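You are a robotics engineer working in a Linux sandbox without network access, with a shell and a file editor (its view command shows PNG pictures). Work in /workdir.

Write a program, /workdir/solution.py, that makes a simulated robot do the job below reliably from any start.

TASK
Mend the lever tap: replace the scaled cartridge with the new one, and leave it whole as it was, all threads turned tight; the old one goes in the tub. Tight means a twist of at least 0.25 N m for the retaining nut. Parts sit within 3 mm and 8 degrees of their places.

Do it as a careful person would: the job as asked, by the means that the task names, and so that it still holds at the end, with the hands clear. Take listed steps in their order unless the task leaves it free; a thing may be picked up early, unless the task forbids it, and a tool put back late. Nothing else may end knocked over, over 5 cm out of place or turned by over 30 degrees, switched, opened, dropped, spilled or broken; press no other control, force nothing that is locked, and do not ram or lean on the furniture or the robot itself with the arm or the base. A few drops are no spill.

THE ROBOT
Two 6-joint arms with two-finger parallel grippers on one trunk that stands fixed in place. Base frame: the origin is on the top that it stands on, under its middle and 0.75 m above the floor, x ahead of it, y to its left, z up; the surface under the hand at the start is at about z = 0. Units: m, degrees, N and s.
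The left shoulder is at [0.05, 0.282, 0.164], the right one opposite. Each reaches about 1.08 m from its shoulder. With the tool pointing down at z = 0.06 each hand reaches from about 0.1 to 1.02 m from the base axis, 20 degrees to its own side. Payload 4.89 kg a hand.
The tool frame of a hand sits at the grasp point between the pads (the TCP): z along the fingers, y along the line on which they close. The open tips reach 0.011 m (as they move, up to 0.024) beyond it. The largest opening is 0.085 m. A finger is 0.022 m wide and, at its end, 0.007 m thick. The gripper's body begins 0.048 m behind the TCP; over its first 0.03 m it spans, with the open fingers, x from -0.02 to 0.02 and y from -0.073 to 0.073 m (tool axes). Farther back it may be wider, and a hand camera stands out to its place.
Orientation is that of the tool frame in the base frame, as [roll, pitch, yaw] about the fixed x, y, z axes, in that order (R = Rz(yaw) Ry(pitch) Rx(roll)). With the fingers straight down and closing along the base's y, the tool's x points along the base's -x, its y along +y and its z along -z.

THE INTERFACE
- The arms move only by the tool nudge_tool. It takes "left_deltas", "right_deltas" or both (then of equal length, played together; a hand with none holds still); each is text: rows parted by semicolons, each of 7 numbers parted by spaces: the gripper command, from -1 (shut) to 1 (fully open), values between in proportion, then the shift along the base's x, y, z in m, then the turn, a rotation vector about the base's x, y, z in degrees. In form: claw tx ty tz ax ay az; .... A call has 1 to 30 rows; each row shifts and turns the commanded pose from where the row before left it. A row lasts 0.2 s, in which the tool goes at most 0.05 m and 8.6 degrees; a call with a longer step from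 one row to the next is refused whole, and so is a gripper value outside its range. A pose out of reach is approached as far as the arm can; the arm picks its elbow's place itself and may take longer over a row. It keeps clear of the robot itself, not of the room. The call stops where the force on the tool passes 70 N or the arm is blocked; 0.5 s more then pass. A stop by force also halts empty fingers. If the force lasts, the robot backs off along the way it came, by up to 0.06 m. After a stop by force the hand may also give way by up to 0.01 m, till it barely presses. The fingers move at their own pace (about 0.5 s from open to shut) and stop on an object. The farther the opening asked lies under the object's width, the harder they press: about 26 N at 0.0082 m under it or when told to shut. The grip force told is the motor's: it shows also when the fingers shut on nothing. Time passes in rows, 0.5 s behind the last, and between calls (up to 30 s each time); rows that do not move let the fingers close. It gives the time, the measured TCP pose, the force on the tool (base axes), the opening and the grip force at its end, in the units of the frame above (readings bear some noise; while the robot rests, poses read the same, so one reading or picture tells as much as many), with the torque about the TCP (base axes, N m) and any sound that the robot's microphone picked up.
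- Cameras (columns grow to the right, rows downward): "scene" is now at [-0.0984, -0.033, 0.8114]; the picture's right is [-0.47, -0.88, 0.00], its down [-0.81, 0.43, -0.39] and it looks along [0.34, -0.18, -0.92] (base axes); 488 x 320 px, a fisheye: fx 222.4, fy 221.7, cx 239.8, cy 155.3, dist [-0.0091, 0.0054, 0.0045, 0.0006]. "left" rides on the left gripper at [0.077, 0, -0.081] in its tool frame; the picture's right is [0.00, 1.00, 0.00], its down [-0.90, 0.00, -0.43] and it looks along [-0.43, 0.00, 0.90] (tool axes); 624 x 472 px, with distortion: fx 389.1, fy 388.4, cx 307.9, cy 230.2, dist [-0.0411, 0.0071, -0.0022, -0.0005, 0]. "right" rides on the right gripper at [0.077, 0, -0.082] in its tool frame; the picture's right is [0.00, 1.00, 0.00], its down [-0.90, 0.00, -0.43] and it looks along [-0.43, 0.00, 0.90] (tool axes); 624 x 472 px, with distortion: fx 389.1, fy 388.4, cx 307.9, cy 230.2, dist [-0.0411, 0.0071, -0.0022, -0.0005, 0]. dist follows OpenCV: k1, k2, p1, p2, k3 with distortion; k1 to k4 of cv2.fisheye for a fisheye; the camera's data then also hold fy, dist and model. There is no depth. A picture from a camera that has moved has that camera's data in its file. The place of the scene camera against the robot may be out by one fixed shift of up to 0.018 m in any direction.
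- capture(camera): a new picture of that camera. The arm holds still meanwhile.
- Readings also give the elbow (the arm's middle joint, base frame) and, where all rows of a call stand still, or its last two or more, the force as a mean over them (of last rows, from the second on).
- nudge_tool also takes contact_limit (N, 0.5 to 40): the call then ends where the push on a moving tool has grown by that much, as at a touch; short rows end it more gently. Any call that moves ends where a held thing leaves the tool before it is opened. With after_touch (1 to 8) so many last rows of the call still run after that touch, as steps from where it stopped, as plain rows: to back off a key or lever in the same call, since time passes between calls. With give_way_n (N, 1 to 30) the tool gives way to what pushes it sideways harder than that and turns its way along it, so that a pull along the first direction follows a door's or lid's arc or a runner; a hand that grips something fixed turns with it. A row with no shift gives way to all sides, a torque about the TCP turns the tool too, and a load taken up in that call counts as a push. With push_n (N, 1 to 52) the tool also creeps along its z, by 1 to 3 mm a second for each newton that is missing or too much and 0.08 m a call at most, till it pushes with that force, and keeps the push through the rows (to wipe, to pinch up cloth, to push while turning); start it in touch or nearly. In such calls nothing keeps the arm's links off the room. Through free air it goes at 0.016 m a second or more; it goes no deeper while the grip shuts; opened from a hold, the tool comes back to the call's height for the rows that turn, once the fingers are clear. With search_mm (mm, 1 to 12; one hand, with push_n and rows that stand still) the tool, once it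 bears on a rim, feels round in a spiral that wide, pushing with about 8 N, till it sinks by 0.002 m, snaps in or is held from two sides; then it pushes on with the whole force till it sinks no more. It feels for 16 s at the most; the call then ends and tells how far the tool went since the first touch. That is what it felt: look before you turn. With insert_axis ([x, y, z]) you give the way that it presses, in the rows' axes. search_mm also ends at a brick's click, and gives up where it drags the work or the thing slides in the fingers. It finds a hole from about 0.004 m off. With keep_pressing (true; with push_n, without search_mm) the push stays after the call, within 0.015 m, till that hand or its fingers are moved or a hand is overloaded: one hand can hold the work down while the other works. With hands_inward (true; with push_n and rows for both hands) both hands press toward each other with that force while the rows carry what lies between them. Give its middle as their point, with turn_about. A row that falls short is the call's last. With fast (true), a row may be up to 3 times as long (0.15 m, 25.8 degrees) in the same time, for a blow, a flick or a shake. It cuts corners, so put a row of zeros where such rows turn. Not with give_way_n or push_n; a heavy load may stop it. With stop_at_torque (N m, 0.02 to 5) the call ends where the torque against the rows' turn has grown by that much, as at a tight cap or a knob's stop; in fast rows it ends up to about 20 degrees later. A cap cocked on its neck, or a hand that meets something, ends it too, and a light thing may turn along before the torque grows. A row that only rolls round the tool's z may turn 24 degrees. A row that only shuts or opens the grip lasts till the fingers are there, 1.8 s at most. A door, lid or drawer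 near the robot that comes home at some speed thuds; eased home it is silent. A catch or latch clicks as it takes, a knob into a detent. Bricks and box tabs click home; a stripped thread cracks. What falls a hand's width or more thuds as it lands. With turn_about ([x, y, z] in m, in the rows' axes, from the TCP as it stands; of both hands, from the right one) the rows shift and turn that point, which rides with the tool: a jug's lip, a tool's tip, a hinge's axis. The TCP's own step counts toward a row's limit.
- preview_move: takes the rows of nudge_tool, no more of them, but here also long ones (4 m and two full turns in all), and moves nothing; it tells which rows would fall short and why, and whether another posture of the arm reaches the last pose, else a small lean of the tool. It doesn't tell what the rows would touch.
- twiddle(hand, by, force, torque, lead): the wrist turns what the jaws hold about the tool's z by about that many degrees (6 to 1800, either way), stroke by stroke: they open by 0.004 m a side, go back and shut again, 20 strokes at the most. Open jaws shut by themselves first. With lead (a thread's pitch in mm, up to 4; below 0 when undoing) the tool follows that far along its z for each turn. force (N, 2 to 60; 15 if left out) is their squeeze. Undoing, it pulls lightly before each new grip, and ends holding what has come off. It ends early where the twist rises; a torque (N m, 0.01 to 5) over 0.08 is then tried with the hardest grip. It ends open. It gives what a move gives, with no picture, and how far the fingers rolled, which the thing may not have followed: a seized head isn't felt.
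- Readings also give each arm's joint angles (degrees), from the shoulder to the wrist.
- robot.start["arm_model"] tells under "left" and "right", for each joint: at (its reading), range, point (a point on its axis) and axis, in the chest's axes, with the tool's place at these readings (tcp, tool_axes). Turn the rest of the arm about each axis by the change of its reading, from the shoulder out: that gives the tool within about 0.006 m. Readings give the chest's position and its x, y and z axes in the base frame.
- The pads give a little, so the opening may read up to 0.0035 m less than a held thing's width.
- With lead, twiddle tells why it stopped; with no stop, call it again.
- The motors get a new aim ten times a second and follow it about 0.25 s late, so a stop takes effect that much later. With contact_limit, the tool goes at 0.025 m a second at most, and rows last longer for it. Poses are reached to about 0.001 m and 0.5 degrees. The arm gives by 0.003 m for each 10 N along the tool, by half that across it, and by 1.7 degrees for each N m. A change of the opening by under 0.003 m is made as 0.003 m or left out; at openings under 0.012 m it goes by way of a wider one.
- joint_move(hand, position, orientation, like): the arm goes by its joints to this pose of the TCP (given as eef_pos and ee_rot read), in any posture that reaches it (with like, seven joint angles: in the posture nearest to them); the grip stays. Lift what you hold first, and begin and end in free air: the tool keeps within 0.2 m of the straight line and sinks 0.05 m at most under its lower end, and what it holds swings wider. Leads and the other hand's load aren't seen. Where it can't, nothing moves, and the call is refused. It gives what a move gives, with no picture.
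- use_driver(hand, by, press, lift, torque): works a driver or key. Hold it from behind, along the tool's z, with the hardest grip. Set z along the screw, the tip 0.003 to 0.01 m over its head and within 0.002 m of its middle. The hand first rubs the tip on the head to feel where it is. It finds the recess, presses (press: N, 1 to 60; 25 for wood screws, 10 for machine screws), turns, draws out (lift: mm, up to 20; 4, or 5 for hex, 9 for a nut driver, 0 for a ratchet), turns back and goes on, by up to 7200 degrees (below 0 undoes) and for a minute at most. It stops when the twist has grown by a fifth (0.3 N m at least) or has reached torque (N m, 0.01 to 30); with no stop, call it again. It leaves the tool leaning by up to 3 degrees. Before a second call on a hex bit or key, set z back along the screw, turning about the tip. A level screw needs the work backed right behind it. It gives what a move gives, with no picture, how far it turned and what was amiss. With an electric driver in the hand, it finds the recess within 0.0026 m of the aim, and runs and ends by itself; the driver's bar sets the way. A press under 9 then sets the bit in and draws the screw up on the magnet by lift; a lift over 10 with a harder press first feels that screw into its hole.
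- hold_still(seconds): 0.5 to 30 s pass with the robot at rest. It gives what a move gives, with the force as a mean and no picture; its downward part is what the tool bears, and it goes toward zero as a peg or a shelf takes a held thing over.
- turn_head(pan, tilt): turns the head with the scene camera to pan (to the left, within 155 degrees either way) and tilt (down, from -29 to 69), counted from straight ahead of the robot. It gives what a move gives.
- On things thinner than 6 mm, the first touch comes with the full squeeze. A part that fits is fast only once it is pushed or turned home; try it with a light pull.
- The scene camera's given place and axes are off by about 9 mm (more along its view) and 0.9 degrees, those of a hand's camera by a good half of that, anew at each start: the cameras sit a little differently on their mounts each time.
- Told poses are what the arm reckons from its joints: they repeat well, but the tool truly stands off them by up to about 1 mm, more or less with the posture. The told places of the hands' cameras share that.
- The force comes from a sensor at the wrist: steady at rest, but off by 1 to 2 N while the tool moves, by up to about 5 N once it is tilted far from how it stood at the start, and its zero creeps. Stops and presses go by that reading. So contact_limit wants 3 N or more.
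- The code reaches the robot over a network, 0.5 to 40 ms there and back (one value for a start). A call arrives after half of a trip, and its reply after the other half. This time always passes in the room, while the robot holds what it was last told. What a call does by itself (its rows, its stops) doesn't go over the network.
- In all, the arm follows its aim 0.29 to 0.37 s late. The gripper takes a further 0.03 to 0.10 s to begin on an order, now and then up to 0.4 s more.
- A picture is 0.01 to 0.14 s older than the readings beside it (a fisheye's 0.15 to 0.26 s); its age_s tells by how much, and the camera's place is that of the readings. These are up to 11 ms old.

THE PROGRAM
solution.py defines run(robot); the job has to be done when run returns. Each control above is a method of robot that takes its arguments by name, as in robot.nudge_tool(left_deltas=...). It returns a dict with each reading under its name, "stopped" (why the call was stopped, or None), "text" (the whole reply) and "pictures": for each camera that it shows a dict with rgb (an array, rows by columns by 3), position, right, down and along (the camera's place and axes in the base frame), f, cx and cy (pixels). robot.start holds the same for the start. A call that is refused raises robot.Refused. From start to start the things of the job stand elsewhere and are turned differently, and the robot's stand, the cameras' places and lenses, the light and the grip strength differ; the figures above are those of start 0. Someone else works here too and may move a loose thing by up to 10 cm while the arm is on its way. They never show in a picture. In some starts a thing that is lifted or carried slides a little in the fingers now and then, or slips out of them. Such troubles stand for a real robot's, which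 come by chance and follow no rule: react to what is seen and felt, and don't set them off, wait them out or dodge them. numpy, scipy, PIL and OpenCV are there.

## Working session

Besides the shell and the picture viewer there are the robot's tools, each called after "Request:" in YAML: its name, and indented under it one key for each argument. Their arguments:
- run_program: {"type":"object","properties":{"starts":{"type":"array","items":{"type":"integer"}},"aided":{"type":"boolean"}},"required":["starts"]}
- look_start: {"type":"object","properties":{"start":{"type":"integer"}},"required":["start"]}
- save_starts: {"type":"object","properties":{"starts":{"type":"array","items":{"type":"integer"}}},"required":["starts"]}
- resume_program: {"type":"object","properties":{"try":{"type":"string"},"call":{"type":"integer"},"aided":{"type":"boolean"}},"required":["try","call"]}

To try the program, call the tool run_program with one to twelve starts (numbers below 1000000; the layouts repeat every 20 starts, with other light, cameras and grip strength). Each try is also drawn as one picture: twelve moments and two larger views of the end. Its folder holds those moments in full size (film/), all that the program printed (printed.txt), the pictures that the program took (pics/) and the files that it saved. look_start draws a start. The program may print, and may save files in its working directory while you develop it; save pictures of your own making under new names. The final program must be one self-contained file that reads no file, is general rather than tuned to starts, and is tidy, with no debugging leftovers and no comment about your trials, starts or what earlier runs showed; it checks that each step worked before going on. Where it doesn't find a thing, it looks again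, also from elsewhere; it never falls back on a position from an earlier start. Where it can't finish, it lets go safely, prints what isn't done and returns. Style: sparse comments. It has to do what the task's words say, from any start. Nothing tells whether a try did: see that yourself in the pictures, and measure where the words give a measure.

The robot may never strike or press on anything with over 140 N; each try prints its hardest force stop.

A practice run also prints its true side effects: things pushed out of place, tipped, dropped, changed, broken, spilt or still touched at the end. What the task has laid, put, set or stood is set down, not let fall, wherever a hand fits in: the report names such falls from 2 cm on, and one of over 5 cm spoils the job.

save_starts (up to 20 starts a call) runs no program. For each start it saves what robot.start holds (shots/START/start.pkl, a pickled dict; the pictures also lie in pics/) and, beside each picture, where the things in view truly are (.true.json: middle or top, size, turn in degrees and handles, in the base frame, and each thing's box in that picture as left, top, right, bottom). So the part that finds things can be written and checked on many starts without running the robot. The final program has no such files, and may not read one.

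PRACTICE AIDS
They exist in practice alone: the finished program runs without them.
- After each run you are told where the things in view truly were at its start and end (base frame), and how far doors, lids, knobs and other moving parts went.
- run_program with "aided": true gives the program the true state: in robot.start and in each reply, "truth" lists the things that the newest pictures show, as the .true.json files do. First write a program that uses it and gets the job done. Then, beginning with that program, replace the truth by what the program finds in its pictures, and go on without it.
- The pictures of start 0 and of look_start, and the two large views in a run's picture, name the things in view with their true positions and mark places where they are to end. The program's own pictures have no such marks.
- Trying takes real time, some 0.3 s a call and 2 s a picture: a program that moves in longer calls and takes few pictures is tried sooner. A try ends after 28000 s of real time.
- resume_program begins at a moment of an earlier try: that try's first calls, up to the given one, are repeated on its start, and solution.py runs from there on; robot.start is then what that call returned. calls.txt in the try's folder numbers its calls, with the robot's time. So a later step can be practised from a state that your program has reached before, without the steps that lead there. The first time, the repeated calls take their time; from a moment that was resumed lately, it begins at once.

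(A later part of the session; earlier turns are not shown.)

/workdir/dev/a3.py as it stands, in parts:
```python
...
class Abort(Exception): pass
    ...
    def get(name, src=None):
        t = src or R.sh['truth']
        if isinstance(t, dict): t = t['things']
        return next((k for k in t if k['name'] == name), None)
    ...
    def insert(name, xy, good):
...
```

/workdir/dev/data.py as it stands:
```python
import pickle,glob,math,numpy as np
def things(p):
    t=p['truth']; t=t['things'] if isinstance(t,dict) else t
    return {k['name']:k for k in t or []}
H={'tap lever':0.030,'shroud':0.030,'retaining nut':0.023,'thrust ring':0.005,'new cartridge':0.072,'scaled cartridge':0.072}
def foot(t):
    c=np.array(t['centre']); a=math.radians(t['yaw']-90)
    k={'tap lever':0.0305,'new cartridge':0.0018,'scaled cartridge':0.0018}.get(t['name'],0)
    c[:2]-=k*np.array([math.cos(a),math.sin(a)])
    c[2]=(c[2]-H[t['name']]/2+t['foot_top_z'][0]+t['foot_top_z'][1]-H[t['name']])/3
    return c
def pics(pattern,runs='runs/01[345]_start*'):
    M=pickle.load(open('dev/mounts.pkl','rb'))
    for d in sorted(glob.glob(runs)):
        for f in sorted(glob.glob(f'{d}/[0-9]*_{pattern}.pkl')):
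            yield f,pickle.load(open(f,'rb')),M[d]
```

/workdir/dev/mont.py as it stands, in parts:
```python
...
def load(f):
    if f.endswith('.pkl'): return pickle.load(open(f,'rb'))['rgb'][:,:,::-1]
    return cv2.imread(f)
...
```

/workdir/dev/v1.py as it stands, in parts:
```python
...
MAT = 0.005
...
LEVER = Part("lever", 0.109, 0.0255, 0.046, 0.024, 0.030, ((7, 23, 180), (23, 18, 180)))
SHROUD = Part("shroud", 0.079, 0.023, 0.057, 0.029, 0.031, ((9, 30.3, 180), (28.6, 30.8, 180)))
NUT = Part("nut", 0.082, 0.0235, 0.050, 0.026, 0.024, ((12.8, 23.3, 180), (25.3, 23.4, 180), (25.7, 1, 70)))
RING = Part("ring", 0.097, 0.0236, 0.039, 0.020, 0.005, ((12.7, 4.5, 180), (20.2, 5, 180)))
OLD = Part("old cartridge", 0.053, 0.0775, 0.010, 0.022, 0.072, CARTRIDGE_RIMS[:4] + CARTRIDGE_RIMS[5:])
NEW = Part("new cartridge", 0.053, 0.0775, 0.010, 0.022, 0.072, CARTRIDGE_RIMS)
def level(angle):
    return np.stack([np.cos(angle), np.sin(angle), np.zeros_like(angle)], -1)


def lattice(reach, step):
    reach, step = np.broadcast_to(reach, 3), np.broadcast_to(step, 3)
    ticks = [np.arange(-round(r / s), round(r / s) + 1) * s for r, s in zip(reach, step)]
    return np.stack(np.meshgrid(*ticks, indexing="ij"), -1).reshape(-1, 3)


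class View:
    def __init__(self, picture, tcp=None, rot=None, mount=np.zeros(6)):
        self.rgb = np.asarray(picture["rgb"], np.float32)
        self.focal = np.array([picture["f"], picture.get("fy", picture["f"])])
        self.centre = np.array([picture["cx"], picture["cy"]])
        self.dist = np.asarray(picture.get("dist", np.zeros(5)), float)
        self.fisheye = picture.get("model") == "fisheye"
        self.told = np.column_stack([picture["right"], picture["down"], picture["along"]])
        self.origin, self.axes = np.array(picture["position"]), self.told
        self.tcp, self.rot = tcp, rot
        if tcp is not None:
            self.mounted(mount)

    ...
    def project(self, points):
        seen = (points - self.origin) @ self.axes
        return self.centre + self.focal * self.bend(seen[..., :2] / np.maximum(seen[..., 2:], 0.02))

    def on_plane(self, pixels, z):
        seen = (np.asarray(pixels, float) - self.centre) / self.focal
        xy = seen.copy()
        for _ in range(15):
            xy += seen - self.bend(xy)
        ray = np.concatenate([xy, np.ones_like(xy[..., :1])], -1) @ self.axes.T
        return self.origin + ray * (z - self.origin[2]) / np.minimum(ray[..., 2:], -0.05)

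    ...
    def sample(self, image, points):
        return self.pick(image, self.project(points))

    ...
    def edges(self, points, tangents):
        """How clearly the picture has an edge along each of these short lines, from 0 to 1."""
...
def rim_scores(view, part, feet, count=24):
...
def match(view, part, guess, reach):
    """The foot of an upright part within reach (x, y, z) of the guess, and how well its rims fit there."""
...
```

```bash
cd /workdir && cat > dev/t4.py <<'EOF'
import sys,time,json; sys.path.insert(0,'dev')
from v1 import *
from data import *
np.set_printoptions(precision=3,suppress=True,linewidth=200)
for s in range(20):
    T={}
    for f in glob.glob(f'shots/{s}/**/*.true.json',recursive=True):
        t=json.load(open(f)); t=t['things'] if isinstance(t,dict) else t
        T.update({k['name']:k for k in t})
    st=pickle.load(open(f'shots/{s}/start.pkl','rb'))
    if s==0: print({k:(v.get('centre') or v.get('top'),v.get('size')) for k,v in T.items()}); print({k:v for k,v in st['pictures']['scene'].items() if k!='rgb'}); print(st.keys())
    tap=np.array(T['shroud']['centre'][:2]); c=T['new cartridge']
    print(s,'tap',tap,'car',np.array(c['centre'][:2]),'rel',np.array(c['centre'][:2])-tap,'lug',(c['yaw']-90+180)%360-180,'dbase %.3f'%np.hypot(c['centre'][0]-.06,c['centre'][1]-.42),'R',np.array(st['right_eef_pos']),'L',np.array(st['left_eef_pos']))
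EOF
python dev/t4.py
```

```text
{'new cartridge': ([0.212, 0.178, 0.041], [0.035, 0.039, 0.072]), 'shroud': ([0.26, 0.02, 0.094], [0.057, 0.057, 0.03]), 'tap lever': ([0.229, 0.02, 0.124], [0.046, 0.107, 0.03]), 'scrap tray': ([0.22, -0.145, 0.009], [0.114, 0.084]), 'blue cold water paddle': ([0.45, 0.348, 0.2], None), 'bottle seat': ([0.613, 0.396, 0.353], [0.207, 0.207, 0.092]), 'red hot water paddle': ([0.454, 0.451, 0.2], None), 'water dispenser': ([0.59, 0.397, 0.193], [0.282, 0.291, 0.385]), 'leaflet': ([0.567, -0.266, 0.133], [0.42, 0.193, 0.265]), 'drip tray grille': ([0.482, 0.402, 0.028], [0.217, 0.064, 0.004]), 'drip tray': ([0.482, 0.402, 0.019], [0.227, 0.074, 0.023]), 'grey and yellow cloth': ([0.573, 0.123, 0.011], None)}
{'position': array([-0.098, -0.033,  0.811]), 'right': array([-0.472, -0.882,  0.   ]), 'down': array([-0.812,  0.435, -0.388]), 'along': array([ 0.342, -0.183, -0.921]), 'f': 222.4, 'cx': 239.8, 'cy': 155.3, 'fy': 221.7, 'dist': array([-0.009,  0.005,  0.004,  0.001]), 'model': 'fisheye', 'age_s': 0.235}
dict_keys(['stopped', 'text', 't', 'left_eef_pos', 'left_ee_rot', 'left_wrist_force', 'left_ft_torque', 'left_finger_gap', 'left_finger_force', 'left_joint angles', 'left_elbow', 'right_eef_pos', 'right_ee_rot', 'right_wrist_force', 'right_ft_torque', 'right_finger_gap', 'right_finger_force', 'right_joint angles', 'right_elbow', 'chest position', 'chest axes', 'head pan, tilt', 'pictures', 'arm_model'])
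0 tap [0.26 0.02] car [0.212 0.178] rel [-0.048  0.158] lug -111.0 dbase 0.286 R [ 0.448 -0.156  0.42 ] L [0.397 0.26  0.392]
1 tap [0.26 0.02] car [0.2   0.165] rel [-0.06   0.145] lug 168.0 dbase 0.291 R [ 0.543 -0.139  0.318] L [0.418 0.225 0.396]
2 tap [0.26 0.02] car [0.216 0.147] rel [-0.044  0.127] lug 6.0 dbase 0.314 R [ 0.592 -0.236  0.35 ] L [0.518 0.216 0.41 ]
3 tap [0.21 0.02] car [0.144 0.155] rel [-0.066  0.135] lug 55.0 dbase 0.278 R [ 0.537 -0.162  0.371] L [0.348 0.172 0.328]
4 tap [0.26 0.02] car [0.177 0.197] rel [-0.083  0.177] lug -91.0 dbase 0.252 R [ 0.459 -0.119  0.417] L [0.505 0.243 0.404]
5 tap [0.26 0.12] car [0.17  0.249] rel [-0.09   0.129] lug 97.0 dbase 0.203 R [0.385 0.056 0.32 ] L [0.491 0.549 0.42 ]
6 tap [0.21 0.02] car [0.136 0.17 ] rel [-0.074  0.15 ] lug 34.0 dbase 0.261 R [ 0.456 -0.131  0.415] L [0.337 0.193 0.339]
7 tap [0.21 0.02] car [0.134 0.159] rel [-0.076  0.139] lug -9.0 dbase 0.271 R [ 0.525 -0.198  0.387] L [0.408 0.243 0.408]
8 tap [0.26 0.02] car [0.262 0.184] rel [0.002 0.164] lug -136.0 dbase 0.311 R [ 0.525 -0.199  0.356] L [0.415 0.23  0.316]
9 tap [0.26 0.02] car [0.278 0.13 ] rel [0.018 0.11 ] lug 52.0 dbase 0.363 R [ 0.514 -0.226  0.362] L [0.483 0.286 0.4  ]
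10 tap [0.26 0.02] car [0.194 0.156] rel [-0.066  0.136] lug -167.0 dbase 0.296 R [ 0.515 -0.222  0.345] L [0.491 0.271 0.405]
11 tap [ 0.26 -0.03] car [0.258 0.123] rel [-0.002  0.153] lug -107.0 dbase 0.357 R [ 0.494 -0.265  0.387] L [0.453 0.14  0.423]
12 tap [0.26 0.02] car [0.206 0.126] rel [-0.054  0.106] lug 84.0 dbase 0.328 R [ 0.505 -0.245  0.386] L [0.5   0.253 0.406]
13 tap [0.26 0.02] car [0.273 0.16 ] rel [0.013 0.14 ] lug 161.0 dbase 0.336 R [ 0.54  -0.151  0.356] L [0.522 0.205 0.406]
14 tap [0.26 0.02] car [0.259 0.132] rel [-0.001  0.112] lug -163.0 dbase 0.350 R [ 0.529 -0.188  0.32 ] L [0.427 0.208 0.341]
15 tap [0.26 0.02] car [0.187 0.159] rel [-0.073  0.139] lug 93.0 dbase 0.290 R [ 0.517 -0.219  0.423] L [0.441 0.175 0.341]
16 tap [0.21 0.02] car [0.182 0.15 ] rel [-0.028  0.13 ] lug 18.0 dbase 0.296 R [ 0.543 -0.139  0.34 ] L [0.496 0.263 0.409]
17 tap [0.21 0.07] car [0.192 0.248] rel [-0.018  0.178] lug -132.0 dbase 0.217 R [0.388 0.009 0.372] L [0.347 0.324 0.375]
18 tap [0.26 0.02] car [0.215 0.134] rel [-0.045  0.114] lug 53.0 dbase 0.325 R [ 0.616 -0.205  0.318] L [0.434 0.192 0.381]
19 tap [0.21 0.02] car [0.189 0.14 ] rel [-0.021  0.12 ] lug -107.0 dbase 0.308 R [ 0.529 -0.188  0.39 ] L [0.521 0.209 0.408]
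```

```bash
cd /workdir && cat >> dev/v1.py <<'EOF'


def tints(rgb):
    """How red and how blue each pixel is."""
    r, g, b = np.moveaxis(rgb, -1, 0)
    top = rgb.max(-1) + 12
    return (r - np.maximum(g, b)) / top, (b - np.maximum(r, g)) / top


def lug_bearing(view, foot):
    """The way the new cartridge's pale lug points, if it shows against the blue body."""
    towards = view.origin - foot
    angles = math.atan2(towards[1], towards[0]) + np.radians(np.arange(-62, 62.1, 0.5))
    blue = tints(view.rgb)[1]
    def patch(out, across):
        cells = lattice((0, 0.0015, 0.003), 0.00075) + [out, across, 0.037]
        points = level(angles)[:, None] * cells[:, :1] + level(angles + np.pi / 2)[:, None] * cells[:, 1:2]
        return view.sample(blue, foot + points + cells * [0, 0, 1]).mean(1)
    sides = np.minimum(patch(0.0163, 0.0063), patch(0.0163, -0.0063))
    face = np.maximum(patch(0.0215, 0.0015), patch(0.0215, -0.0015))
    return angles, sides - face
EOF
cat > dev/t5.py <<'EOF'
import sys,time; sys.path.insert(0,'dev')
from v1 import *
from data import *
np.set_printoptions(precision=2,suppress=True,linewidth=200)
ims=[]
for pat in ('hover','hover2','lifted','above'):
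    for f,p,m in pics(pat+'newcartridge'):
        t=things(p).get('new cartridge')
        if not t or t['tilt']>3: continue
        c=foot(t); v=View(p,p['tcp'],p['rot'],m)
        if pat in('lifted','above'):
            if p['tcp'][2]-c[2]>0.1: continue
            e,q=match(v,NEW,p['tcp']-[0,0,NEW.hold+0.008],(0.002,0.001,0.013))
        else: e,q=match(v,NEW,np.r_[c[:2],MAT],(0.012,0.012,0))
        a,s=lug_bearing(v,e)
        w=np.exp(25*(s-s.max())); est=math.degrees(w@a/w.sum())
        tr=t['yaw']-90; wrap=lambda x:(x+180)%360-180
        print(f[5:],'rel %4.0f'%wrap(tr-math.degrees(a.mean())),'err %6.1f'%wrap(est-tr),'q %.2f'%s.max(),(e-c)*1000)
        uv=v.project(e+[0,0,0.037]).astype(int); im=cv2.getRectSubPix(p['rgb'],(120,120),tuple(map(float,uv)))
        ims.append(cv2.resize(im[::-1,::-1,::-1],None,fx=1.3,fy=1.3,interpolation=cv2.INTER_CUBIC))
while len(ims)%12: ims.append(ims[0]*0)
cv2.imwrite('v/a.png',np.vstack([np.hstack(ims[k:k+12]) for k in range(0,len(ims),12)]))
EOF
python dev/t5.py
```

```text
013_start1/038_hovernewcartridge.pkl rel  -11 err    1.0 q 0.47 [-0.19  0.4  -0.  ]
013_start3/038_hovernewcartridge.pkl rel -136 err  121.8 q 0.30 [-0.39  0.89 -0.  ]
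014_start17/038_hovernewcartridge.pkl rel   48 err  -56.4 q 0.18 [-0.27  0.14 -0.  ]
014_start5/038_hovernewcartridge.pkl rel  -85 err  121.6 q 0.16 [ 0.13  0.26 -0.  ]
014_start7/038_hovernewcartridge.pkl rel  169 err -156.3 q 0.18 [-0.38 -0.34 -0.  ]
015_start11/038_hovernewcartridge.pkl rel   75 err -121.6 q 0.15 [ 0.04  0.16 -0.  ]
015_start13/038_hovernewcartridge.pkl rel  -18 err    1.4 q 0.37 [ 0.46  0.63 -0.  ]
015_start15/038_hovernewcartridge.pkl rel  -86 err  130.7 q 0.18 [-0.05 -0.14 -0.  ]
015_start17/038_hovernewcartridge.pkl rel   48 err  -39.6 q 0.21 [-0.13  0.62 -0.  ]
015_start4/038_hovernewcartridge.pkl rel   87 err -108.9 q 0.16 [-0.13  0.79 -0.  ]
015_start6/038_hovernewcartridge.pkl rel -148 err  156.7 q 0.19 [ 0.27  0.23 -0.  ]
015_start8/038_hovernewcartridge.pkl rel   41 err  -51.7 q 0.19 [ 0.17  0.04 -0.  ]
013_start1/039_hover2newcartridge.pkl rel    1 err    0.3 q 0.48 [-0.28  0.4  -0.  ]
013_start3/039_hover2newcartridge.pkl rel  -87 err   89.2 q 0.33 [-0.55  0.86 -0.  ]
014_start17/039_hover2newcartridge.pkl rel   -1 err    1.6 q 0.41 [ 0.08  0.41 -0.  ]
014_start5/039_hover2newcartridge.pkl rel   -3 err   -5.2 q 0.38 [ 0.05  0.29 -0.  ]
014_start7/039_hover2newcartridge.pkl rel   -3 err    0.4 q 0.42 [-0.59 -0.31 -0.  ]
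015_start11/039_hover2newcartridge.pkl rel    2 err   -0.4 q 0.38 [ 0.56 -0.05 -0.  ]
015_start13/039_hover2newcartridge.pkl rel    1 err    0.1 q 0.42 [ 0.19  0.31 -0.  ]
015_start15/039_hover2newcartridge.pkl rel    2 err   -0.6 q 0.49 [-0.01 -0.15 -0.  ]
015_start17/039_hover2newcartridge.pkl rel   -0 err    1.9 q 0.42 [-0.05  0.41 -0.  ]
015_start4/039_hover2newcartridge.pkl rel   -1 err   -6.3 q 0.32 [-0.    0.81 -0.  ]
015_start6/039_hover2newcartridge.pkl rel   -0 err    0.2 q 0.36 [ 0.06  0.1  -0.  ]
015_start8/039_hover2newcartridge.pkl rel   -3 err    0.8 q 0.41 [-0.04 -0.02 -0.  ]
014_start17/041_liftednewcartridge.pkl rel   -1 err   -0.2 q 0.43 [-0.33  0.03  0.79]
014_start5/041_liftednewcartridge.pkl rel   -2 err    1.3 q 0.43 [0.36 0.07 0.01]
014_start7/041_liftednewcartridge.pkl rel   -0 err   -0.6 q 0.43 [-0.21 -0.25  0.81]
015_start11/041_liftednewcartridge.pkl rel    1 err    0.3 q 0.41 [0.06 0.01 0.17]
015_start13/041_liftednewcartridge.pkl rel    1 err   -0.1 q 0.43 [ 0.61 -0.74 -0.75]
015_start15/041_liftednewcartridge.pkl rel    2 err    0.1 q 0.47 [-0.24  0.26 -0.39]
015_start17/041_liftednewcartridge.pkl rel   -1 err    0.2 q 0.44 [-1.07 -0.85  1.91]
015_start4/041_liftednewcartridge.pkl rel   -2 err   -6.4 q 0.34 [0.12 0.25 0.17]
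015_start6/041_liftednewcartridge.pkl rel   -1 err    1.3 q 0.38 [-0.13  0.24  0.7 ]
015_start8/041_liftednewcartridge.pkl rel   -3 err   -0.6 q 0.44 [ 1.18  0.18 -0.35]
014_start17/042_abovenewcartridge.pkl rel   -0 err   46.5 q 0.62 [-0.78  0.3   0.54]
014_start5/042_abovenewcartridge.pkl rel   -3 err   27.7 q 0.49 [ 0.87 -0.59 -0.45]
014_start7/042_abovenewcartridge.pkl rel   -0 err    0.8 q 0.45 [ 0.56  0.21 -1.29]
015_start11/042_abovenewcartridge.pkl rel    2 err    6.0 q 0.42 [-0.05 -0.14 -0.08]
015_start13/042_abovenewcartridge.pkl rel    1 err    6.3 q 0.43 [ 0.08 -0.1  -0.42]
015_start15/042_abovenewcartridge.pkl rel    2 err   -0.6 q 0.52 [-0.34 -0.68 -0.04]
015_start17/042_abovenewcartridge.pkl rel   -1 err   45.2 q 0.61 [-0.57  0.33  0.77]
015_start4/042_abovenewcartridge.pkl rel   -2 err    3.2 q 0.44 [-0.17  0.29 -0.19]
015_start6/042_abovenewcartridge.pkl rel   -1 err    0.7 q 0.43 [-1.13  0.4   1.77]
015_start8/042_abovenewcartridge.pkl rel   -3 err    0.2 q 0.45 [ 1.58 -0.17 -0.86]
```

View /workdir/v/a.png

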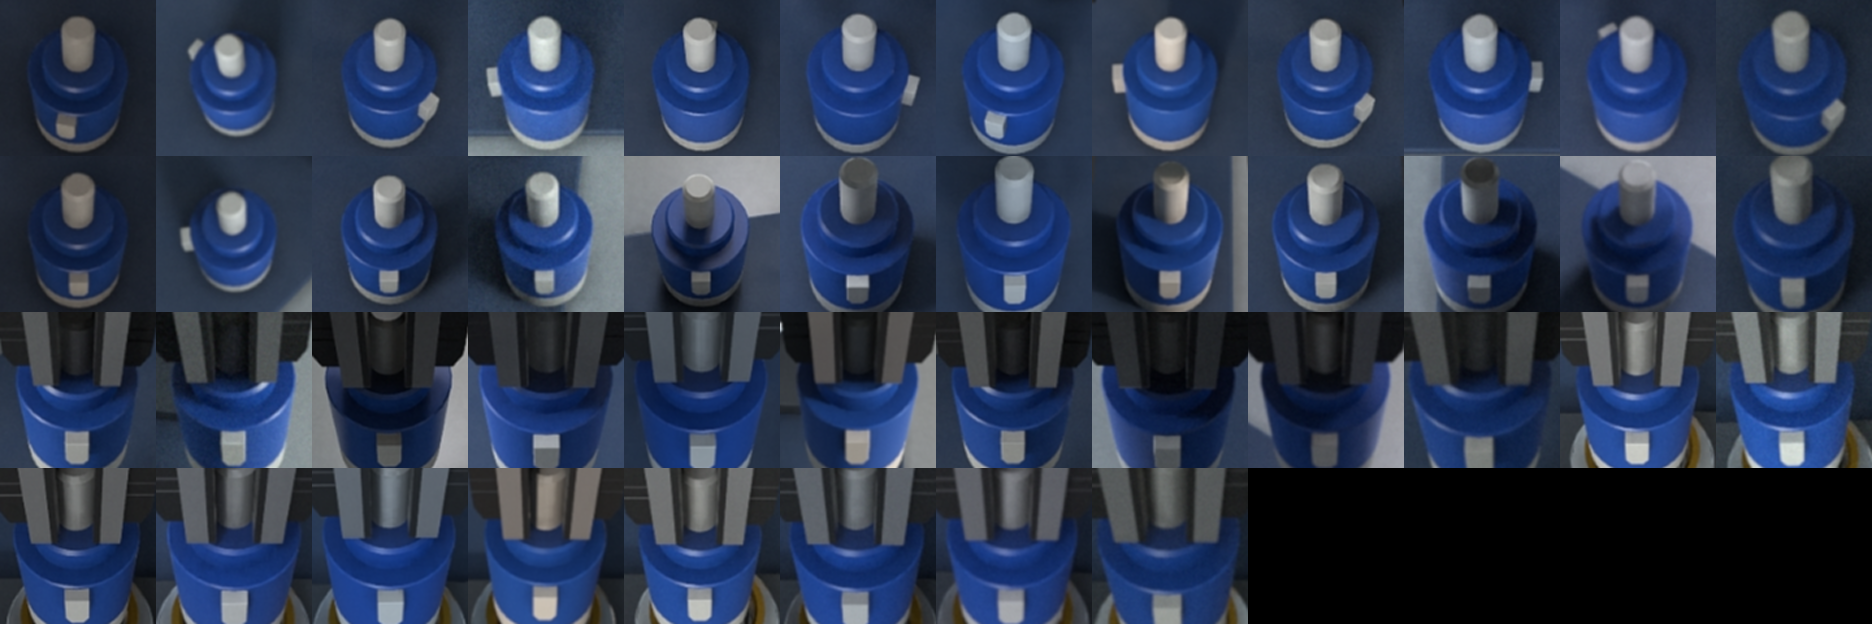

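```bash
cd /workdir && python - <<'EOF'
s=open('dev/v1.py').read()
s=s[:s.index('def lug_bearing')]
s+='''def line_scores(view, origins, headings, lines, count=5):
    """Edge strength along straight lines, given in a thing's own frame, for each pose of the thing."""
    lines = np.asarray(lines, float)
    along = (np.arange(count) + 0.5)[:, None] / count
    points = (lines[:, None, 0] * (1 - along) + lines[:, None, 1] * along).reshape(-1, 3)
    tangents = np.repeat(lines[:, 1] - lines[:, 0], count, 0)
    tangents /= np.linalg.norm(tangents, axis=1, keepdims=True)
    turns = Rotation.from_euler("z", np.reshape(headings, (-1, 1)), degrees=True).as_matrix().transpose(0, 2, 1)
    return view.edges(np.reshape(origins, (-1, 1, 3)) + points @ turns, tangents @ turns).mean(1)
'''
open('dev/v1.py','w').write(s)
EOF
cat > dev/t6.py <<'EOF'
import sys,time; sys.path.insert(0,'dev')
from v1 import *
from data import *
np.set_printoptions(precision=2,suppress=True,linewidth=200)
D=[]
for pat in ('hover','hover2','lifted','above'):
    for f,p,m in pics(pat+'newcartridge'):
        t=things(p).get('new cartridge')
        if not t or t['tilt']>3: continue
        c=foot(t); v=View(p,p['tcp'],p['rot'],m)
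        if pat in('lifted','above'):
            if p['tcp'][2]-c[2]>0.1: continue
            e,q=match(v,NEW,p['tcp']-[0,0,NEW.hold+0.008],(0.002,0.001,0.013))
        else: e,q=match(v,NEW,np.r_[c[:2],MAT],(0.012,0.012,0))
        D.append((f,v,e,t['yaw']-90))
def tot(lines,sel): return np.mean([line_scores(v,e,h,np.array(lines)/1000)[0] for f,v,e,h in D if sel(f)])
near=lambda f:'038' not in f
print('w',[(w,round(tot([[(21.5,s*w,32),(21.5,s*w,42)] for s in(1,-1)],near),2)) for w in np.arange(2,4.1,.25)])
for r in (20.5,21,21.5,22):
  print(r,'z',[(float(z),round(tot([[(r,-2,z),(r,2,z)]],lambda f:1),2)) for z in np.arange(41,46,.5)])
print('zb',[(float(z),round(tot([[(21.5,-2,z),(21.5,2,z)]],near),2)) for z in np.arange(27,35,.5)])
print('zt',[(float(z),round(tot([[(18,s*3,z),(21,s*3,z)] for s in(1,-1)],lambda f:'038' in f),2)) for z in np.arange(40,46,.5)])
# plate
P=[]
for pat in ('over','hovertaplever','hovershroud','hoverscaledcartridge','empty'):
  for f,p,m in pics(pat):
    if f.split('/')[-1]>'040': continue
    tap=np.r_[things(pickle.load(open(f.rsplit('/',1)[0]+'/001_over.pkl','rb')))['shroud']['centre'][:2],0]
    P.append((f,View(p,p['tcp'],p['rot'],m),tap))
def tot(lines,sel=lambda f:1): return np.mean([line_scores(v,e,0,np.array(lines)/1000,20)[0] for f,v,e in P if sel(f)])
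for z in (13,14,15,16,17):
    for nm,mk,rg in (('side',lambda a:[[(-70,s*a,z),(50,s*a,z)] for s in(1,-1)],np.arange(66,74,.5)),('back',lambda a:[[(a,-65,z),(a,65,z)]],np.arange(50,60,.5)),('front',lambda a:[[(a,-65,z),(a,65,z)]],np.arange(-80,-70,.5))):
        s=[tot(mk(a)) for a in rg]; print(z,nm,rg[np.argmax(s)],round(max(s),2),end=' | ')
    print()
EOF
python dev/t6.py | sed 's/np.float[0-9]*//g'
```

```text
w [((2.0), (0.16)), ((2.25), (0.36)), ((2.5), (0.53)), ((2.75), (0.66)), ((3.0), (0.74)), ((3.25), (0.78)), ((3.5), (0.79)), ((3.75), (0.76)), ((4.0), (0.64))]
20.5 z [(41.0, (0.55)), (41.5, (0.64)), (42.0, (0.68)), (42.5, (0.71)), (43.0, (0.7)), (43.5, (0.65)), (44.0, (0.55)), (44.5, (0.4)), (45.0, (0.31)), (45.5, (0.27))]
21 z [(41.0, (0.36)), (41.5, (0.47)), (42.0, (0.58)), (42.5, (0.69)), (43.0, (0.75)), (43.5, (0.76)), (44.0, (0.74)), (44.5, (0.69)), (45.0, (0.59)), (45.5, (0.43))]
21.5 z [(41.0, (0.22)), (41.5, (0.27)), (42.0, (0.36)), (42.5, (0.47)), (43.0, (0.57)), (43.5, (0.68)), (44.0, (0.74)), (44.5, (0.76)), (45.0, (0.74)), (45.5, (0.69))]
22 z [(41.0, (0.23)), (41.5, (0.23)), (42.0, (0.23)), (42.5, (0.24)), (43.0, (0.31)), (43.5, (0.42)), (44.0, (0.53)), (44.5, (0.63)), (45.0, (0.68)), (45.5, (0.69))]
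zb [(27.0, (0.33)), (27.5, (0.39)), (28.0, (0.58)), (28.5, (0.69)), (29.0, (0.83)), (29.5, (0.87)), (30.0, (0.89)), (30.5, (0.89)), (31.0, (0.88)), (31.5, (0.84)), (32.0, (0.77)), (32.5, (0.66)), (33.0, (0.5)), (33.5, (0.35)), (34.0, (0.24)), (34.5, (0.17))]
zt [(40.0, (0.27)), (40.5, (0.29)), (41.0, (0.35)), (41.5, (0.43)), (42.0, (0.5)), (42.5, (0.54)), (43.0, (0.55)), (43.5, (0.57)), (44.0, (0.55)), (44.5, (0.54)), (45.0, (0.52)), (45.5, (0.48))]
13 side 70.5 0.45 | 13 back 56.5 0.35 | 13 front -75.0 0.41 | 
14 side 70.5 0.46 | 14 back 56.0 0.36 | 14 front -75.0 0.41 | 
15 side 70.0 0.46 | 15 back 55.5 0.37 | 15 front -75.0 0.41 | 
16 side 70.0 0.46 | 16 back 55.0 0.38 | 16 front -75.0 0.41 | 
17 side 69.5 0.46 | 17 back 54.5 0.38 | 17 front -75.0 0.41 | 
```

```bash
cd /workdir && cat >> dev/v1.py <<'EOF'


def soft_best(candidates, scores, sharpness=60):
    weights = np.exp(sharpness * (scores - scores.max()))
    return weights @ candidates / weights.sum()


def lug_heading(view, foot):
    """The way the new cartridge's lug points, and whether it was seen face on."""
    towards = view.origin - foot
    facing = math.degrees(math.atan2(towards[1], towards[0]))
    def scores(turns, lines):
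        headings = facing + turns
        top = view.sample(view.rgb, foot + level(np.radians(headings))[None] * 0.0195 + [0, 0, 0.0433])[0]
        return line_scores(view, foot, headings, np.array(lines) / 1000) * (tints(top)[1] < 0.25)
    turns = np.arange(-35, 35.1, 0.5)
    fits = scores(turns, LUG_FACE)
    if fits.max() > 0.55:
        return facing + soft_best(turns, fits), True, fits.max()
    f0 = fits.max()
    turns = np.arange(-150, 150.1, 1.0)
    fits = scores(turns, LUG_TOP)
    return facing + (turns[fits.argmax()] if fits.max() > 0.35 else 180), False, (f0, fits.max())

LUG_TOP = [[(18.5, y, 43.3), (21, y, 43.3)] for y in (-3.3, 3.3)] + [[(21, -2.5, 43.3), (21, 2.5, 43.3)]]
LUG_FACE = [[(21, y, 32), (21, y, 43)] for y in (-3.3, 3.3)] + [[(21, -2.5, 30.5), (21, 2.5, 30.5)]]
CORNERS = [(-0.075, -0.07, 0.015), (0.055, -0.07, 0.015), (0.055, 0.07, 0.015), (-0.075, 0.07, 0.015)]
PLATE = list(zip(CORNERS, CORNERS[1:] + CORNERS[:1]))

def fit_plate(view, axis, heading):
    pose = np.r_[axis, heading]
    for reach, step in (((0.012, 0.012, 12), (0.002, 0.002, 1.5)), ((0.002, 0.002, 1.5), (0.0004, 0.0004, 0.3))):
        poses = pose + lattice(reach, step)
        scores = line_scores(view, poses * [1, 1, 0], poses[:, 2], PLATE, 24)
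        pose = soft_best(poses, scores, 150)
    return pose[:2], pose[2], scores.max()
EOF
cat > dev/t7.py <<'EOF'
import sys,time; sys.path.insert(0,'dev')
from v1 import *
from data import *
np.set_printoptions(precision=2,suppress=True,linewidth=200)
wrap=lambda x:(x+180)%360-180
for pat in ('hover','hover2','lifted','above'):
    out=[]
    for f,p,m in pics(pat+'newcartridge'):
        t=things(p).get('new cartridge')
        if not t or t['tilt']>3: continue
        c=foot(t); v=View(p,p['tcp'],p['rot'],m)
        if pat in('lifted','above'):
            if p['tcp'][2]-c[2]>0.1: continue
            e,q=match(v,NEW,p['tcp']-[0,0,NEW.hold+0.008],(0.002,0.001,0.013))
        else: e,q=match(v,NEW,np.r_[c[:2],MAT],(0.012,0.012,0))
        est,ok,q=lug_heading(v,e)
        out.append('%.1f%s%s'%(wrap(est-t['yaw']+90),'*' if ok else '',np.array(q).round(2).__repr__().replace('array','').replace('np.float32','').replace(', dtype=float32','')))
    print(pat,*out)
rng=np.random.default_rng(0)
for pat in ('over','hovertaplever','hovershroud','hoverscaledcartridge','empty','leftretainingnut','leftshroud','end'):
  R=[]
  for f,p,m in pics(pat):
    if f.split('/')[-1]>'040' and 'hover' in pat: continue
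    tap=np.array(things(pickle.load(open(f.rsplit('/',1)[0]+'/001_over.pkl','rb')))['shroud']['centre'][:2])
    t0=time.time()
    a,h,q=fit_plate(View(p,p['tcp'],p['rot'],m),tap+rng.uniform(-.005,.005,2),rng.uniform(-5,5))
    R.append([*(a-tap)*1000,h,q])
  R=np.array(R); print(pat,len(R),'mean',R.mean(0),'sd',R.std(0),'min q',R[:,3].min(),'%.2f'%(time.time()-t0))
  if 'left' in pat or pat=='end': print(R.T)
EOF
python dev/t7.py | sed 's/np.float[0-9]*//g'
```

```text
hover 0.7*(0.89) -0.6([0. , 0.6]) -0.3([0.29, 0.58]) -1.4([0.  , 0.78]) 10.9([0.  , 0.15]) 0.1([0.  , 0.72]) 0.2*(0.9) -1.4([0. , 0.7]) 0.3([0.37, 0.65]) 0.5([0.  , 0.78]) -0.4([0. , 0.8]) -0.1([0.43, 0.78])
hover2 0.4*(0.89) -1.3([0.  , 0.61]) 0.2*(0.9) 0.6*(0.89) 0.5*(0.85) -0.5*(0.8) 0.5*(0.91) 0.2*(0.86) 0.2*(0.9) -0.8*(0.74) 0.2*(0.8) -0.0*(0.85)
lifted -0.2*(0.88) 0.9*(0.84) -0.4*(0.81) -0.3*(0.82) 0.2*(0.8) 0.1*(0.85) 0.1*(0.89) -0.8*(0.75) 0.7*(0.8) -1.1*(0.83)
above -0.6*(0.91) -0.5*(0.87) -0.9*(0.84) -0.6*(0.85) -0.2*(0.83) -1.3*(0.89) -0.7*(0.89) -0.9*(0.85) -1.1*(0.89) -1.2*(0.86)
over 14 mean [-0.46  0.69  0.06  0.59] sd [0.68 0.65 0.14 0.05] min q 0.4986242465560114 0.06
hovertaplever 14 mean [-1.69  0.54 -0.03  0.48] sd [3.24 0.36 0.13 0.05] min q 0.37528509603577914 0.06
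hovershroud 14 mean [ 0.18  0.48 -0.03  0.43] sd [0.44 0.37 0.11 0.05] min q 0.3260651515752378 0.06
hoverscaledcartridge 13 mean [0.8  0.02 0.   0.5 ] sd [0.95 0.58 0.11 0.05] min q 0.39726234730192894 0.06
empty 24 mean [0.95 0.11 0.07 0.46] sd [1.09 0.65 0.16 0.06] min q 0.3452455600041538 0.06
leftretainingnut 8 mean [ 0.21 -0.3   1.57  0.42] sd [0.47 0.38 3.34 0.07] min q 0.3027951922031331 0.06
[[-0.03  0.39  0.36 -0.03  0.8   0.26 -0.8   0.7 ]
 [-0.37  0.15 -0.08 -0.06 -0.21 -0.38 -1.2  -0.27]
 [-0.08  3.7  -0.7  -0.45  6.62 -2.48  6.65 -0.71]
 [ 0.46  0.46  0.49  0.47  0.5   0.35  0.3   0.35]]
leftshroud 8 mean [0.23 0.03 1.57 0.41] sd [0.6  0.47 3.42 0.05] min q 0.31272156126608175 0.06
[[ 0.31 -0.19  0.43  0.    0.64  0.54 -1.    1.13]
 [ 0.53  0.21 -0.71  0.48 -0.57  0.45 -0.38  0.27]
 [-0.08  4.06 -0.62 -0.82  6.62 -2.67  6.66 -0.61]
 [ 0.4   0.41  0.44  0.49  0.39  0.41  0.31  0.39]]
end 8 mean [0.21 0.27 1.7  0.5 ] sd [0.52 0.48 3.43 0.04] min q 0.4285338800560794 0.06
[[-0.18  0.25  0.28 -0.33  0.34  0.24 -0.31  1.39]
 [ 0.51 -0.06 -0.46  0.64  0.07  1.16 -0.12  0.43]
 [ 0.02  4.28 -0.54 -0.56  6.72 -2.52  6.8  -0.59]
 [ 0.5   0.52  0.53  0.55  0.51  0.46  0.43  0.49]]
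```

```bash
cd /workdir && cat > dev/t8.py <<'EOF'
import sys,time; sys.path.insert(0,'dev')
from v1 import *
from data import *
np.set_printoptions(precision=2,suppress=True,linewidth=200)
N={'tap lever':LEVER,'shroud':SHROUD,'retaining nut':NUT,'thrust ring':RING,'new cartridge':NEW,'scaled cartridge':OLD}
res={n:([],[]) for n in N}
for pat in ('over','empty','end','abovethrustring','liftednewcartridge'):
  for f,p,m in list(pics(pat))[::2 if pat!='over' else 1]:
    v=View(p,p['tcp'],p['rot'],m); T=things(p)
    mid=v.on_plane([312,200],MAT)
    for name,part in N.items():
        step=2.5*np.linalg.norm(mid-v.origin)/v.focal[0]
        feet=mid+lattice((0.2,0.3,0),step); uv=v.project(feet+[0,0,part.height/2]); feet=feet[(uv[:,0]>10)&(uv[:,0]<614)&(uv[:,1]>10)&(uv[:,1]<462)]
        s=np.concatenate([rim_scores(v,part,c,16) for c in np.array_split(feet,len(feet)//4000+1)])
        t=T.get(name)
        if t and foot(t)[2]<0.012 and t['tilt']<3:
            c=foot(t); near=np.linalg.norm(feet[:,:2]-c[:2],axis=1)<0.02
            if near.any() and s[near].max()>0: res[name][0].append(match(v,part,np.r_[c[:2],MAT],(.005,.005,0))[1])
            s=np.where(near,0,s)
        b=feet[s.argmax()]; e,q=match(v,part,b,(.003,.003,0))
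        who=min(T.items(),key=lambda k:np.linalg.norm(v.project(np.array(k[1].get('centre') or k[1]['top']))-v.project(b+[0,0,part.height])))[0]
        res[name][1].append((round(float(q),2),who))
for n,(a,b) in res.items(): print(n,'true',np.sort(a)[:14],'false',sorted(b)[::-1][:6])
EOF
time python dev/t8.py
python - <<'EOF'
import pickle,cv2,numpy as np
ims=[pickle.load(open(f'/workdir/shots/{s}/start.pkl','rb'))['pictures']['scene']['rgb'][:,:,::-1] for s in (0,1,5,11,17,18)]+[pickle.load(open(f'/workdir/runs/014_start5/room{s}.pkl','rb'))['rgb'][:,:,::-1] for s in (1,2,3)]
cv2.imwrite('/workdir/v/a.png',np.vstack([np.hstack(ims[k:k+3]) for k in (0,3,6)]))
EOF
```

```text
tap lever true [0.15 0.15 0.16 0.17 0.17 0.18 0.18 0.19 0.2  0.31 0.32] false [(0.53, 'shroud'), (0.5, 'lever tap kit board'), (0.48, 'scrap tray'), (0.48, 'scrap tray'), (0.48, 'new cartridge'), (0.47, 'thrust ring')]
shroud true [0.67 0.71 0.75 0.78 0.79 0.8  0.8  0.8  0.81 0.83 0.85 0.87 0.87 0.88] false [(0.79, 'shroud'), (0.78, 'shroud'), (0.76, 'shroud'), (0.76, 'shroud'), (0.74, 'shroud'), (0.74, 'shroud')]
retaining nut true [0.58 0.64 0.65 0.68 0.69 0.72 0.72 0.73 0.74 0.76 0.78 0.79 0.79 0.79] false [(0.47, 'lever tap kit board'), (0.46, 'thrust ring'), (0.46, 'shroud'), (0.46, 'lever tap kit board'), (0.46, 'lever tap kit board'), (0.46, 'lever tap kit board')]
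thrust ring true [0.6  0.62 0.91 0.92 0.92 0.92 0.92 0.93 0.93 0.93 0.93 0.93 0.94 0.94] false [(0.5, 'retaining nut'), (0.48, 'grey and yellow cloth'), (0.47, 'new cartridge'), (0.46, 'scaled cartridge'), (0.46, 'new cartridge'), (0.46, 'grey and yellow cloth')]
new cartridge true [0.33 0.35 0.36 0.38 0.46 0.47 0.49 0.51 0.58 0.59 0.6  0.61 0.62 0.63] false [(0.6, 'scaled cartridge'), (0.58, 'tub'), (0.57, 'tub'), (0.56, 'tub'), (0.55, 'scaled cartridge'), (0.55, 'scaled cartridge')]
scaled cartridge true [0.13 0.15 0.18 0.25 0.26 0.27 0.37 0.38 0.4  0.41 0.43 0.48 0.5  0.54] false [(0.75, 'new cartridge'), (0.69, 'new cartridge'), (0.68, 'new cartridge'), (0.67, 'new cartridge'), (0.67, 'new cartridge'), (0.66, 'new cartridge')]
real	0m55.011s
user	0m54.967s
sys	0m0.184s
```

View /workdir/v/a.png

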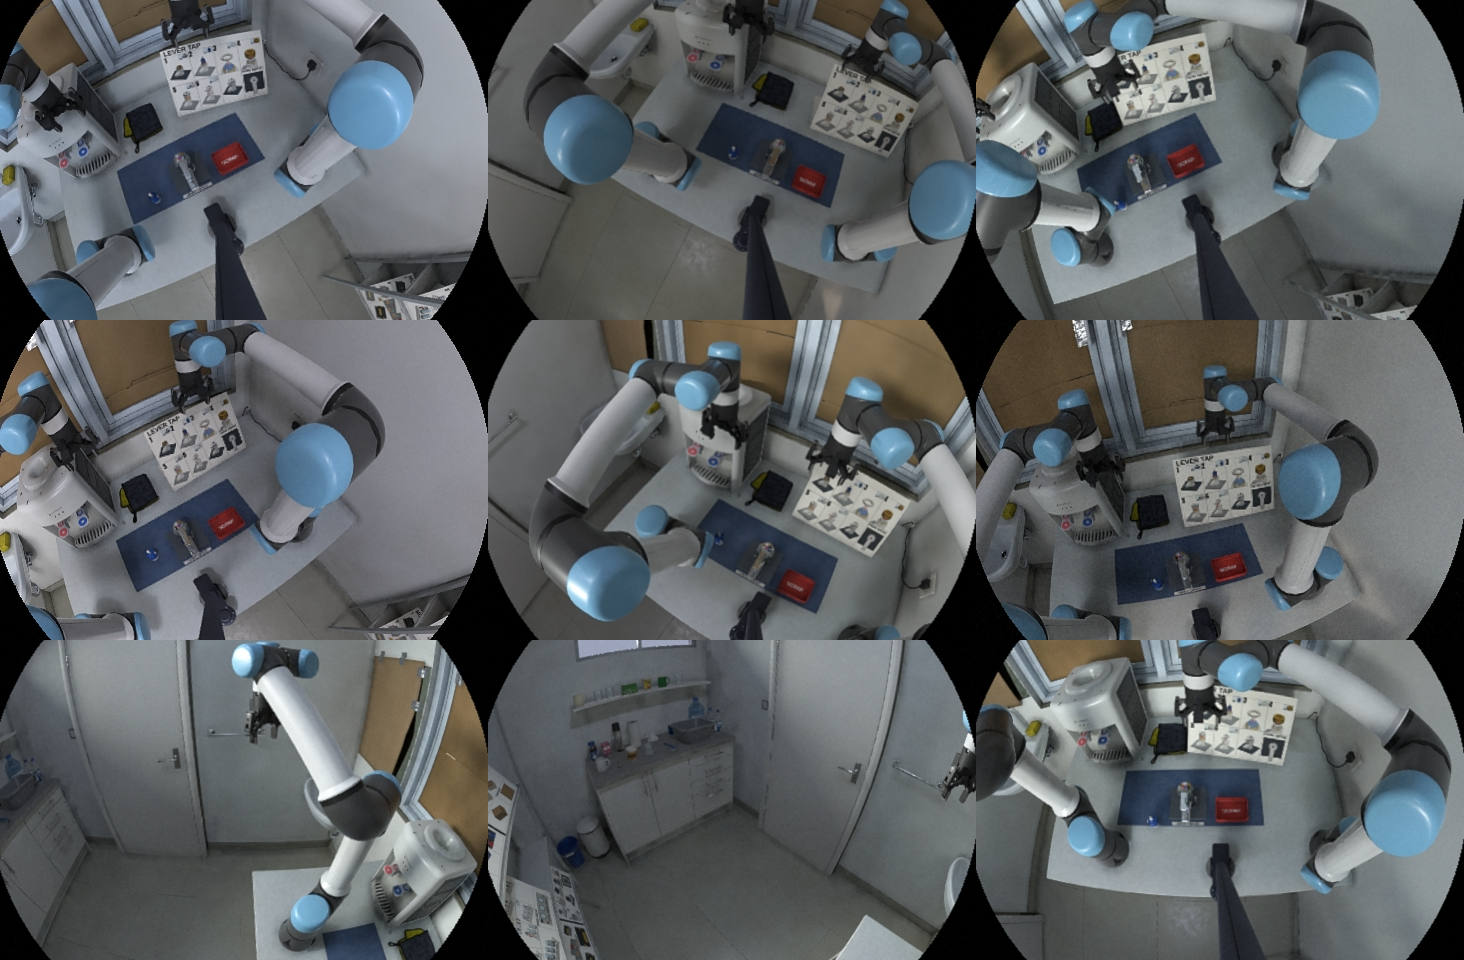

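```bash
cd /workdir && cat > dev/t9.py <<'EOF'
import sys,time; sys.path.insert(0,'dev')
from v1 import *
from data import *
np.set_printoptions(precision=2,suppress=True,linewidth=200)
S={'retaining nut':(19,23.3),'thrust ring':(16.5,5),'new cartridge':(9,51.3),'scaled cartridge':(9,51.3),'shroud':(19,30)}
def feat(rgb):
    r,g,b=np.moveaxis(rgb,-1,0); top=rgb.max(-1)+12
    return np.stack([(r-b)/top,(g-b)/top,(r-g)/top,top-12],-1)
def show(n,F):
    F=np.array(F); print(f'{n:28s}',len(F),*[f'{k} {np.percentile(F[:,i],[0,5,50,95,100])}' for i,k in enumerate(['r-b','g-b','r-g','v']) if k!='g-b'])
for name,(r,z) in S.items():
  s=name.replace(' ','')
  for pats in (('hover'+s,'set'+s,'left'+s,'over' if 'new' in name else 'zz'),('lifted'+s,'carried'+s,'above'+s)):
    F=[]
    for pat in pats:
        for f,p,m in pics(pat):
            t=things(p).get(name)
            if not t or t['tilt']>3: continue
            c=foot(t); v=View(p,p['tcp'],p['rot'],m); tw=v.origin-c
            if 'lifted' in pats[0] and p['tcp'][2]-c[2]>0.1: continue
            a=math.atan2(tw[1],tw[0])+np.radians(np.linspace(-60,60,9))
            if 'cart' in name: r,z=14.7,44.5
            F.append(np.median(feat(v.sample(v.rgb,(c+(level(a)*r+[0,0,z])/1000)[None])[0]),0))
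    show(name+' '+pats[0][:4],F)
for name,pts in {'mat':[(0.1,0.05,.005),(0.1,-0.1,.005),(0,-0.26,.005),(0.05,.25,.005)],'plate':[(-.05,.05,.015),(.03,-.05,.015)],'bench':[(-.14,.1,0),(-.14,-.2,0)],'tub':[(-.06,-.165,.009),(-.02,-.14,.009)]}.items():
    F=[]
    for f,p,m in pics('over'):
        v=View(p,p['tcp'],p['rot'],m); tap=np.r_[things(p)['shroud']['centre'][:2],0]
        F+=list(feat(v.sample(v.rgb,(tap+np.array(pts))[None])[0]))
    show(name,F)
F=[]
for s in range(20):
    st=pickle.load(open(f'shots/{s}/start.pkl','rb')); v=View(st['pictures']['scene'])
    import json
    T={}
    for f in glob.glob(f'shots/{s}/**/*.true.json',recursive=True):
        t=json.load(open(f)); t=t['things'] if isinstance(t,dict) else t
        T.update({k['name']:k for k in t})
    tap=np.r_[T['shroud']['centre'][:2],0]
    F+=list(feat(v.sample(v.rgb,(tap+np.array([(0.1,0.1,.005),(0.1,-0.1,.005),(0.05,-0.25,.005),(0.07,.22,.005)]))[None])[0]))
    cells=lattice((0.35,0.5,0),0.01).reshape(71,101,3)+[0.4,0,MAT]
    rgb=v.sample(v.rgb,cells); blue=tints(rgb)[1]
    mask=((rgb[...,2]-rgb[...,0])/(rgb.max(-1)+12)>0.2)&(rgb[...,1]<100)
    sc=cv2.boxFilter(mask.astype(np.float32),-1,(59,25),borderType=cv2.BORDER_CONSTANT)
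    print(s,(cells.reshape(-1,3)[sc.argmax()]-tap)[:2],'%.2f'%sc.max(),end='; ')
print(); show('scene mat',F)
EOF
python dev/t9.py
```

```text
retaining nut hove           44 r-b [0.65 0.66 0.68 0.71 0.73] r-g [0.16 0.17 0.2  0.22 0.25] v [ 46.16  52.47  72.08  96.6  117.71]
retaining nut lift           44 r-b [0.61 0.62 0.67 0.72 0.75] r-g [0.15 0.17 0.2  0.24 0.28] v [ 40.62  43.81  68.95 100.62 121.22]
thrust ring hove             43 r-b [-0.08 -0.06 -0.01  0.06  0.07] r-g [-0.05 -0.04 -0.01  0.03  0.03] v [109.23 126.07 152.08 192.32 213.65]
thrust ring lift             41 r-b [-0.09 -0.08 -0.03  0.05  0.07] r-g [-0.06 -0.05 -0.02  0.03  0.03] v [120.02 121.   147.47 190.75 212.11]
new cartridge hove           34 r-b [-0.74 -0.74 -0.7  -0.59 -0.55] r-g [-0.24 -0.23 -0.22 -0.16 -0.16] v [ 50.9   72.82 105.81 126.5  134.53]
new cartridge lift           20 r-b [-0.76 -0.76 -0.72 -0.65 -0.62] r-g [-0.24 -0.24 -0.23 -0.19 -0.18] v [ 35.13  47.73 103.9  124.6  125.94]
scaled cartridge hove        25 r-b [0.24 0.25 0.31 0.36 0.38] r-g [0.07 0.07 0.11 0.15 0.16] v [61.86 63.13 76.94 92.25 98.06]
scaled cartridge lift        25 r-b [0.23 0.23 0.29 0.36 0.37] r-g [0.07 0.07 0.11 0.15 0.15] v [54.12 62.08 72.62 91.56 97.15]
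shroud hove                  44 r-b [-0.12 -0.09  0.08  0.25  0.31] r-g [-0.08 -0.05  0.03  0.1   0.15] v [ 47.67  49.8   72.48  98.96 116.47]
shroud lift                  44 r-b [-0.11 -0.04  0.15  0.33  0.35] r-g [-0.06 -0.02  0.07  0.13  0.15] v [ 37.06  43.46  61.91  86.41 108.12]
mat                          56 r-b [-0.44 -0.42 -0.37 -0.32 -0.29] r-g [-0.19 -0.17 -0.14 -0.11 -0.1 ] v [ 50.41  59.2   75.78  91.9  101.17]
plate                        28 r-b [-0.24 -0.22 -0.16 -0.1  -0.07] r-g [-0.16 -0.11 -0.07 -0.04 -0.02] v [32.16 39.98 56.32 76.22 84.05]
bench                        28 r-b [-0.17 -0.13 -0.07  0.    0.04] r-g [-0.09 -0.08 -0.04  0.    0.01] v [ 89.77  93.41 131.15 182.18 195.27]
tub                          28 r-b [0.56 0.56 0.59 0.62 0.66] r-g [0.56 0.56 0.59 0.61 0.64] v [ 65.    68.83  91.57 130.13 130.94]
0 [ 0.01 -0.01] 0.75; 1 [ 0.02 -0.03] 0.70; 2 [ 0.03 -0.01] 0.68; 3 [ 0.03 -0.01] 0.75; 4 [0.04 0.  ] 0.81; 5 [ 0.01 -0.01] 0.66; 6 [0.04 0.  ] 0.82; 7 [ 0.04 -0.01] 0.70; 8 [0.03 0.  ] 0.74; 9 [ 0.01 -0.01] 0.69; 10 [0.   0.02] 0.73; 11 [ 0.02 -0.01] 0.72; 12 [ 0.01 -0.03] 0.79; 13 [ 0.04 -0.01] 0.78; 14 [0.02 0.  ] 0.81; 15 [0.02 0.  ] 0.72; 16 [ 0.03 -0.01] 0.76; 17 [ 0.   -0.01] 0.66; 18 [ 0.04 -0.02] 0.71; 19 [0.04 0.  ] 0.80; 
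scene mat                    80 r-b [-0.42 -0.41 -0.37 -0.3  -0.27] r-g [-0.17 -0.16 -0.14 -0.1  -0.08] v [33.8  40.04 65.3  84.85 92.05]
```

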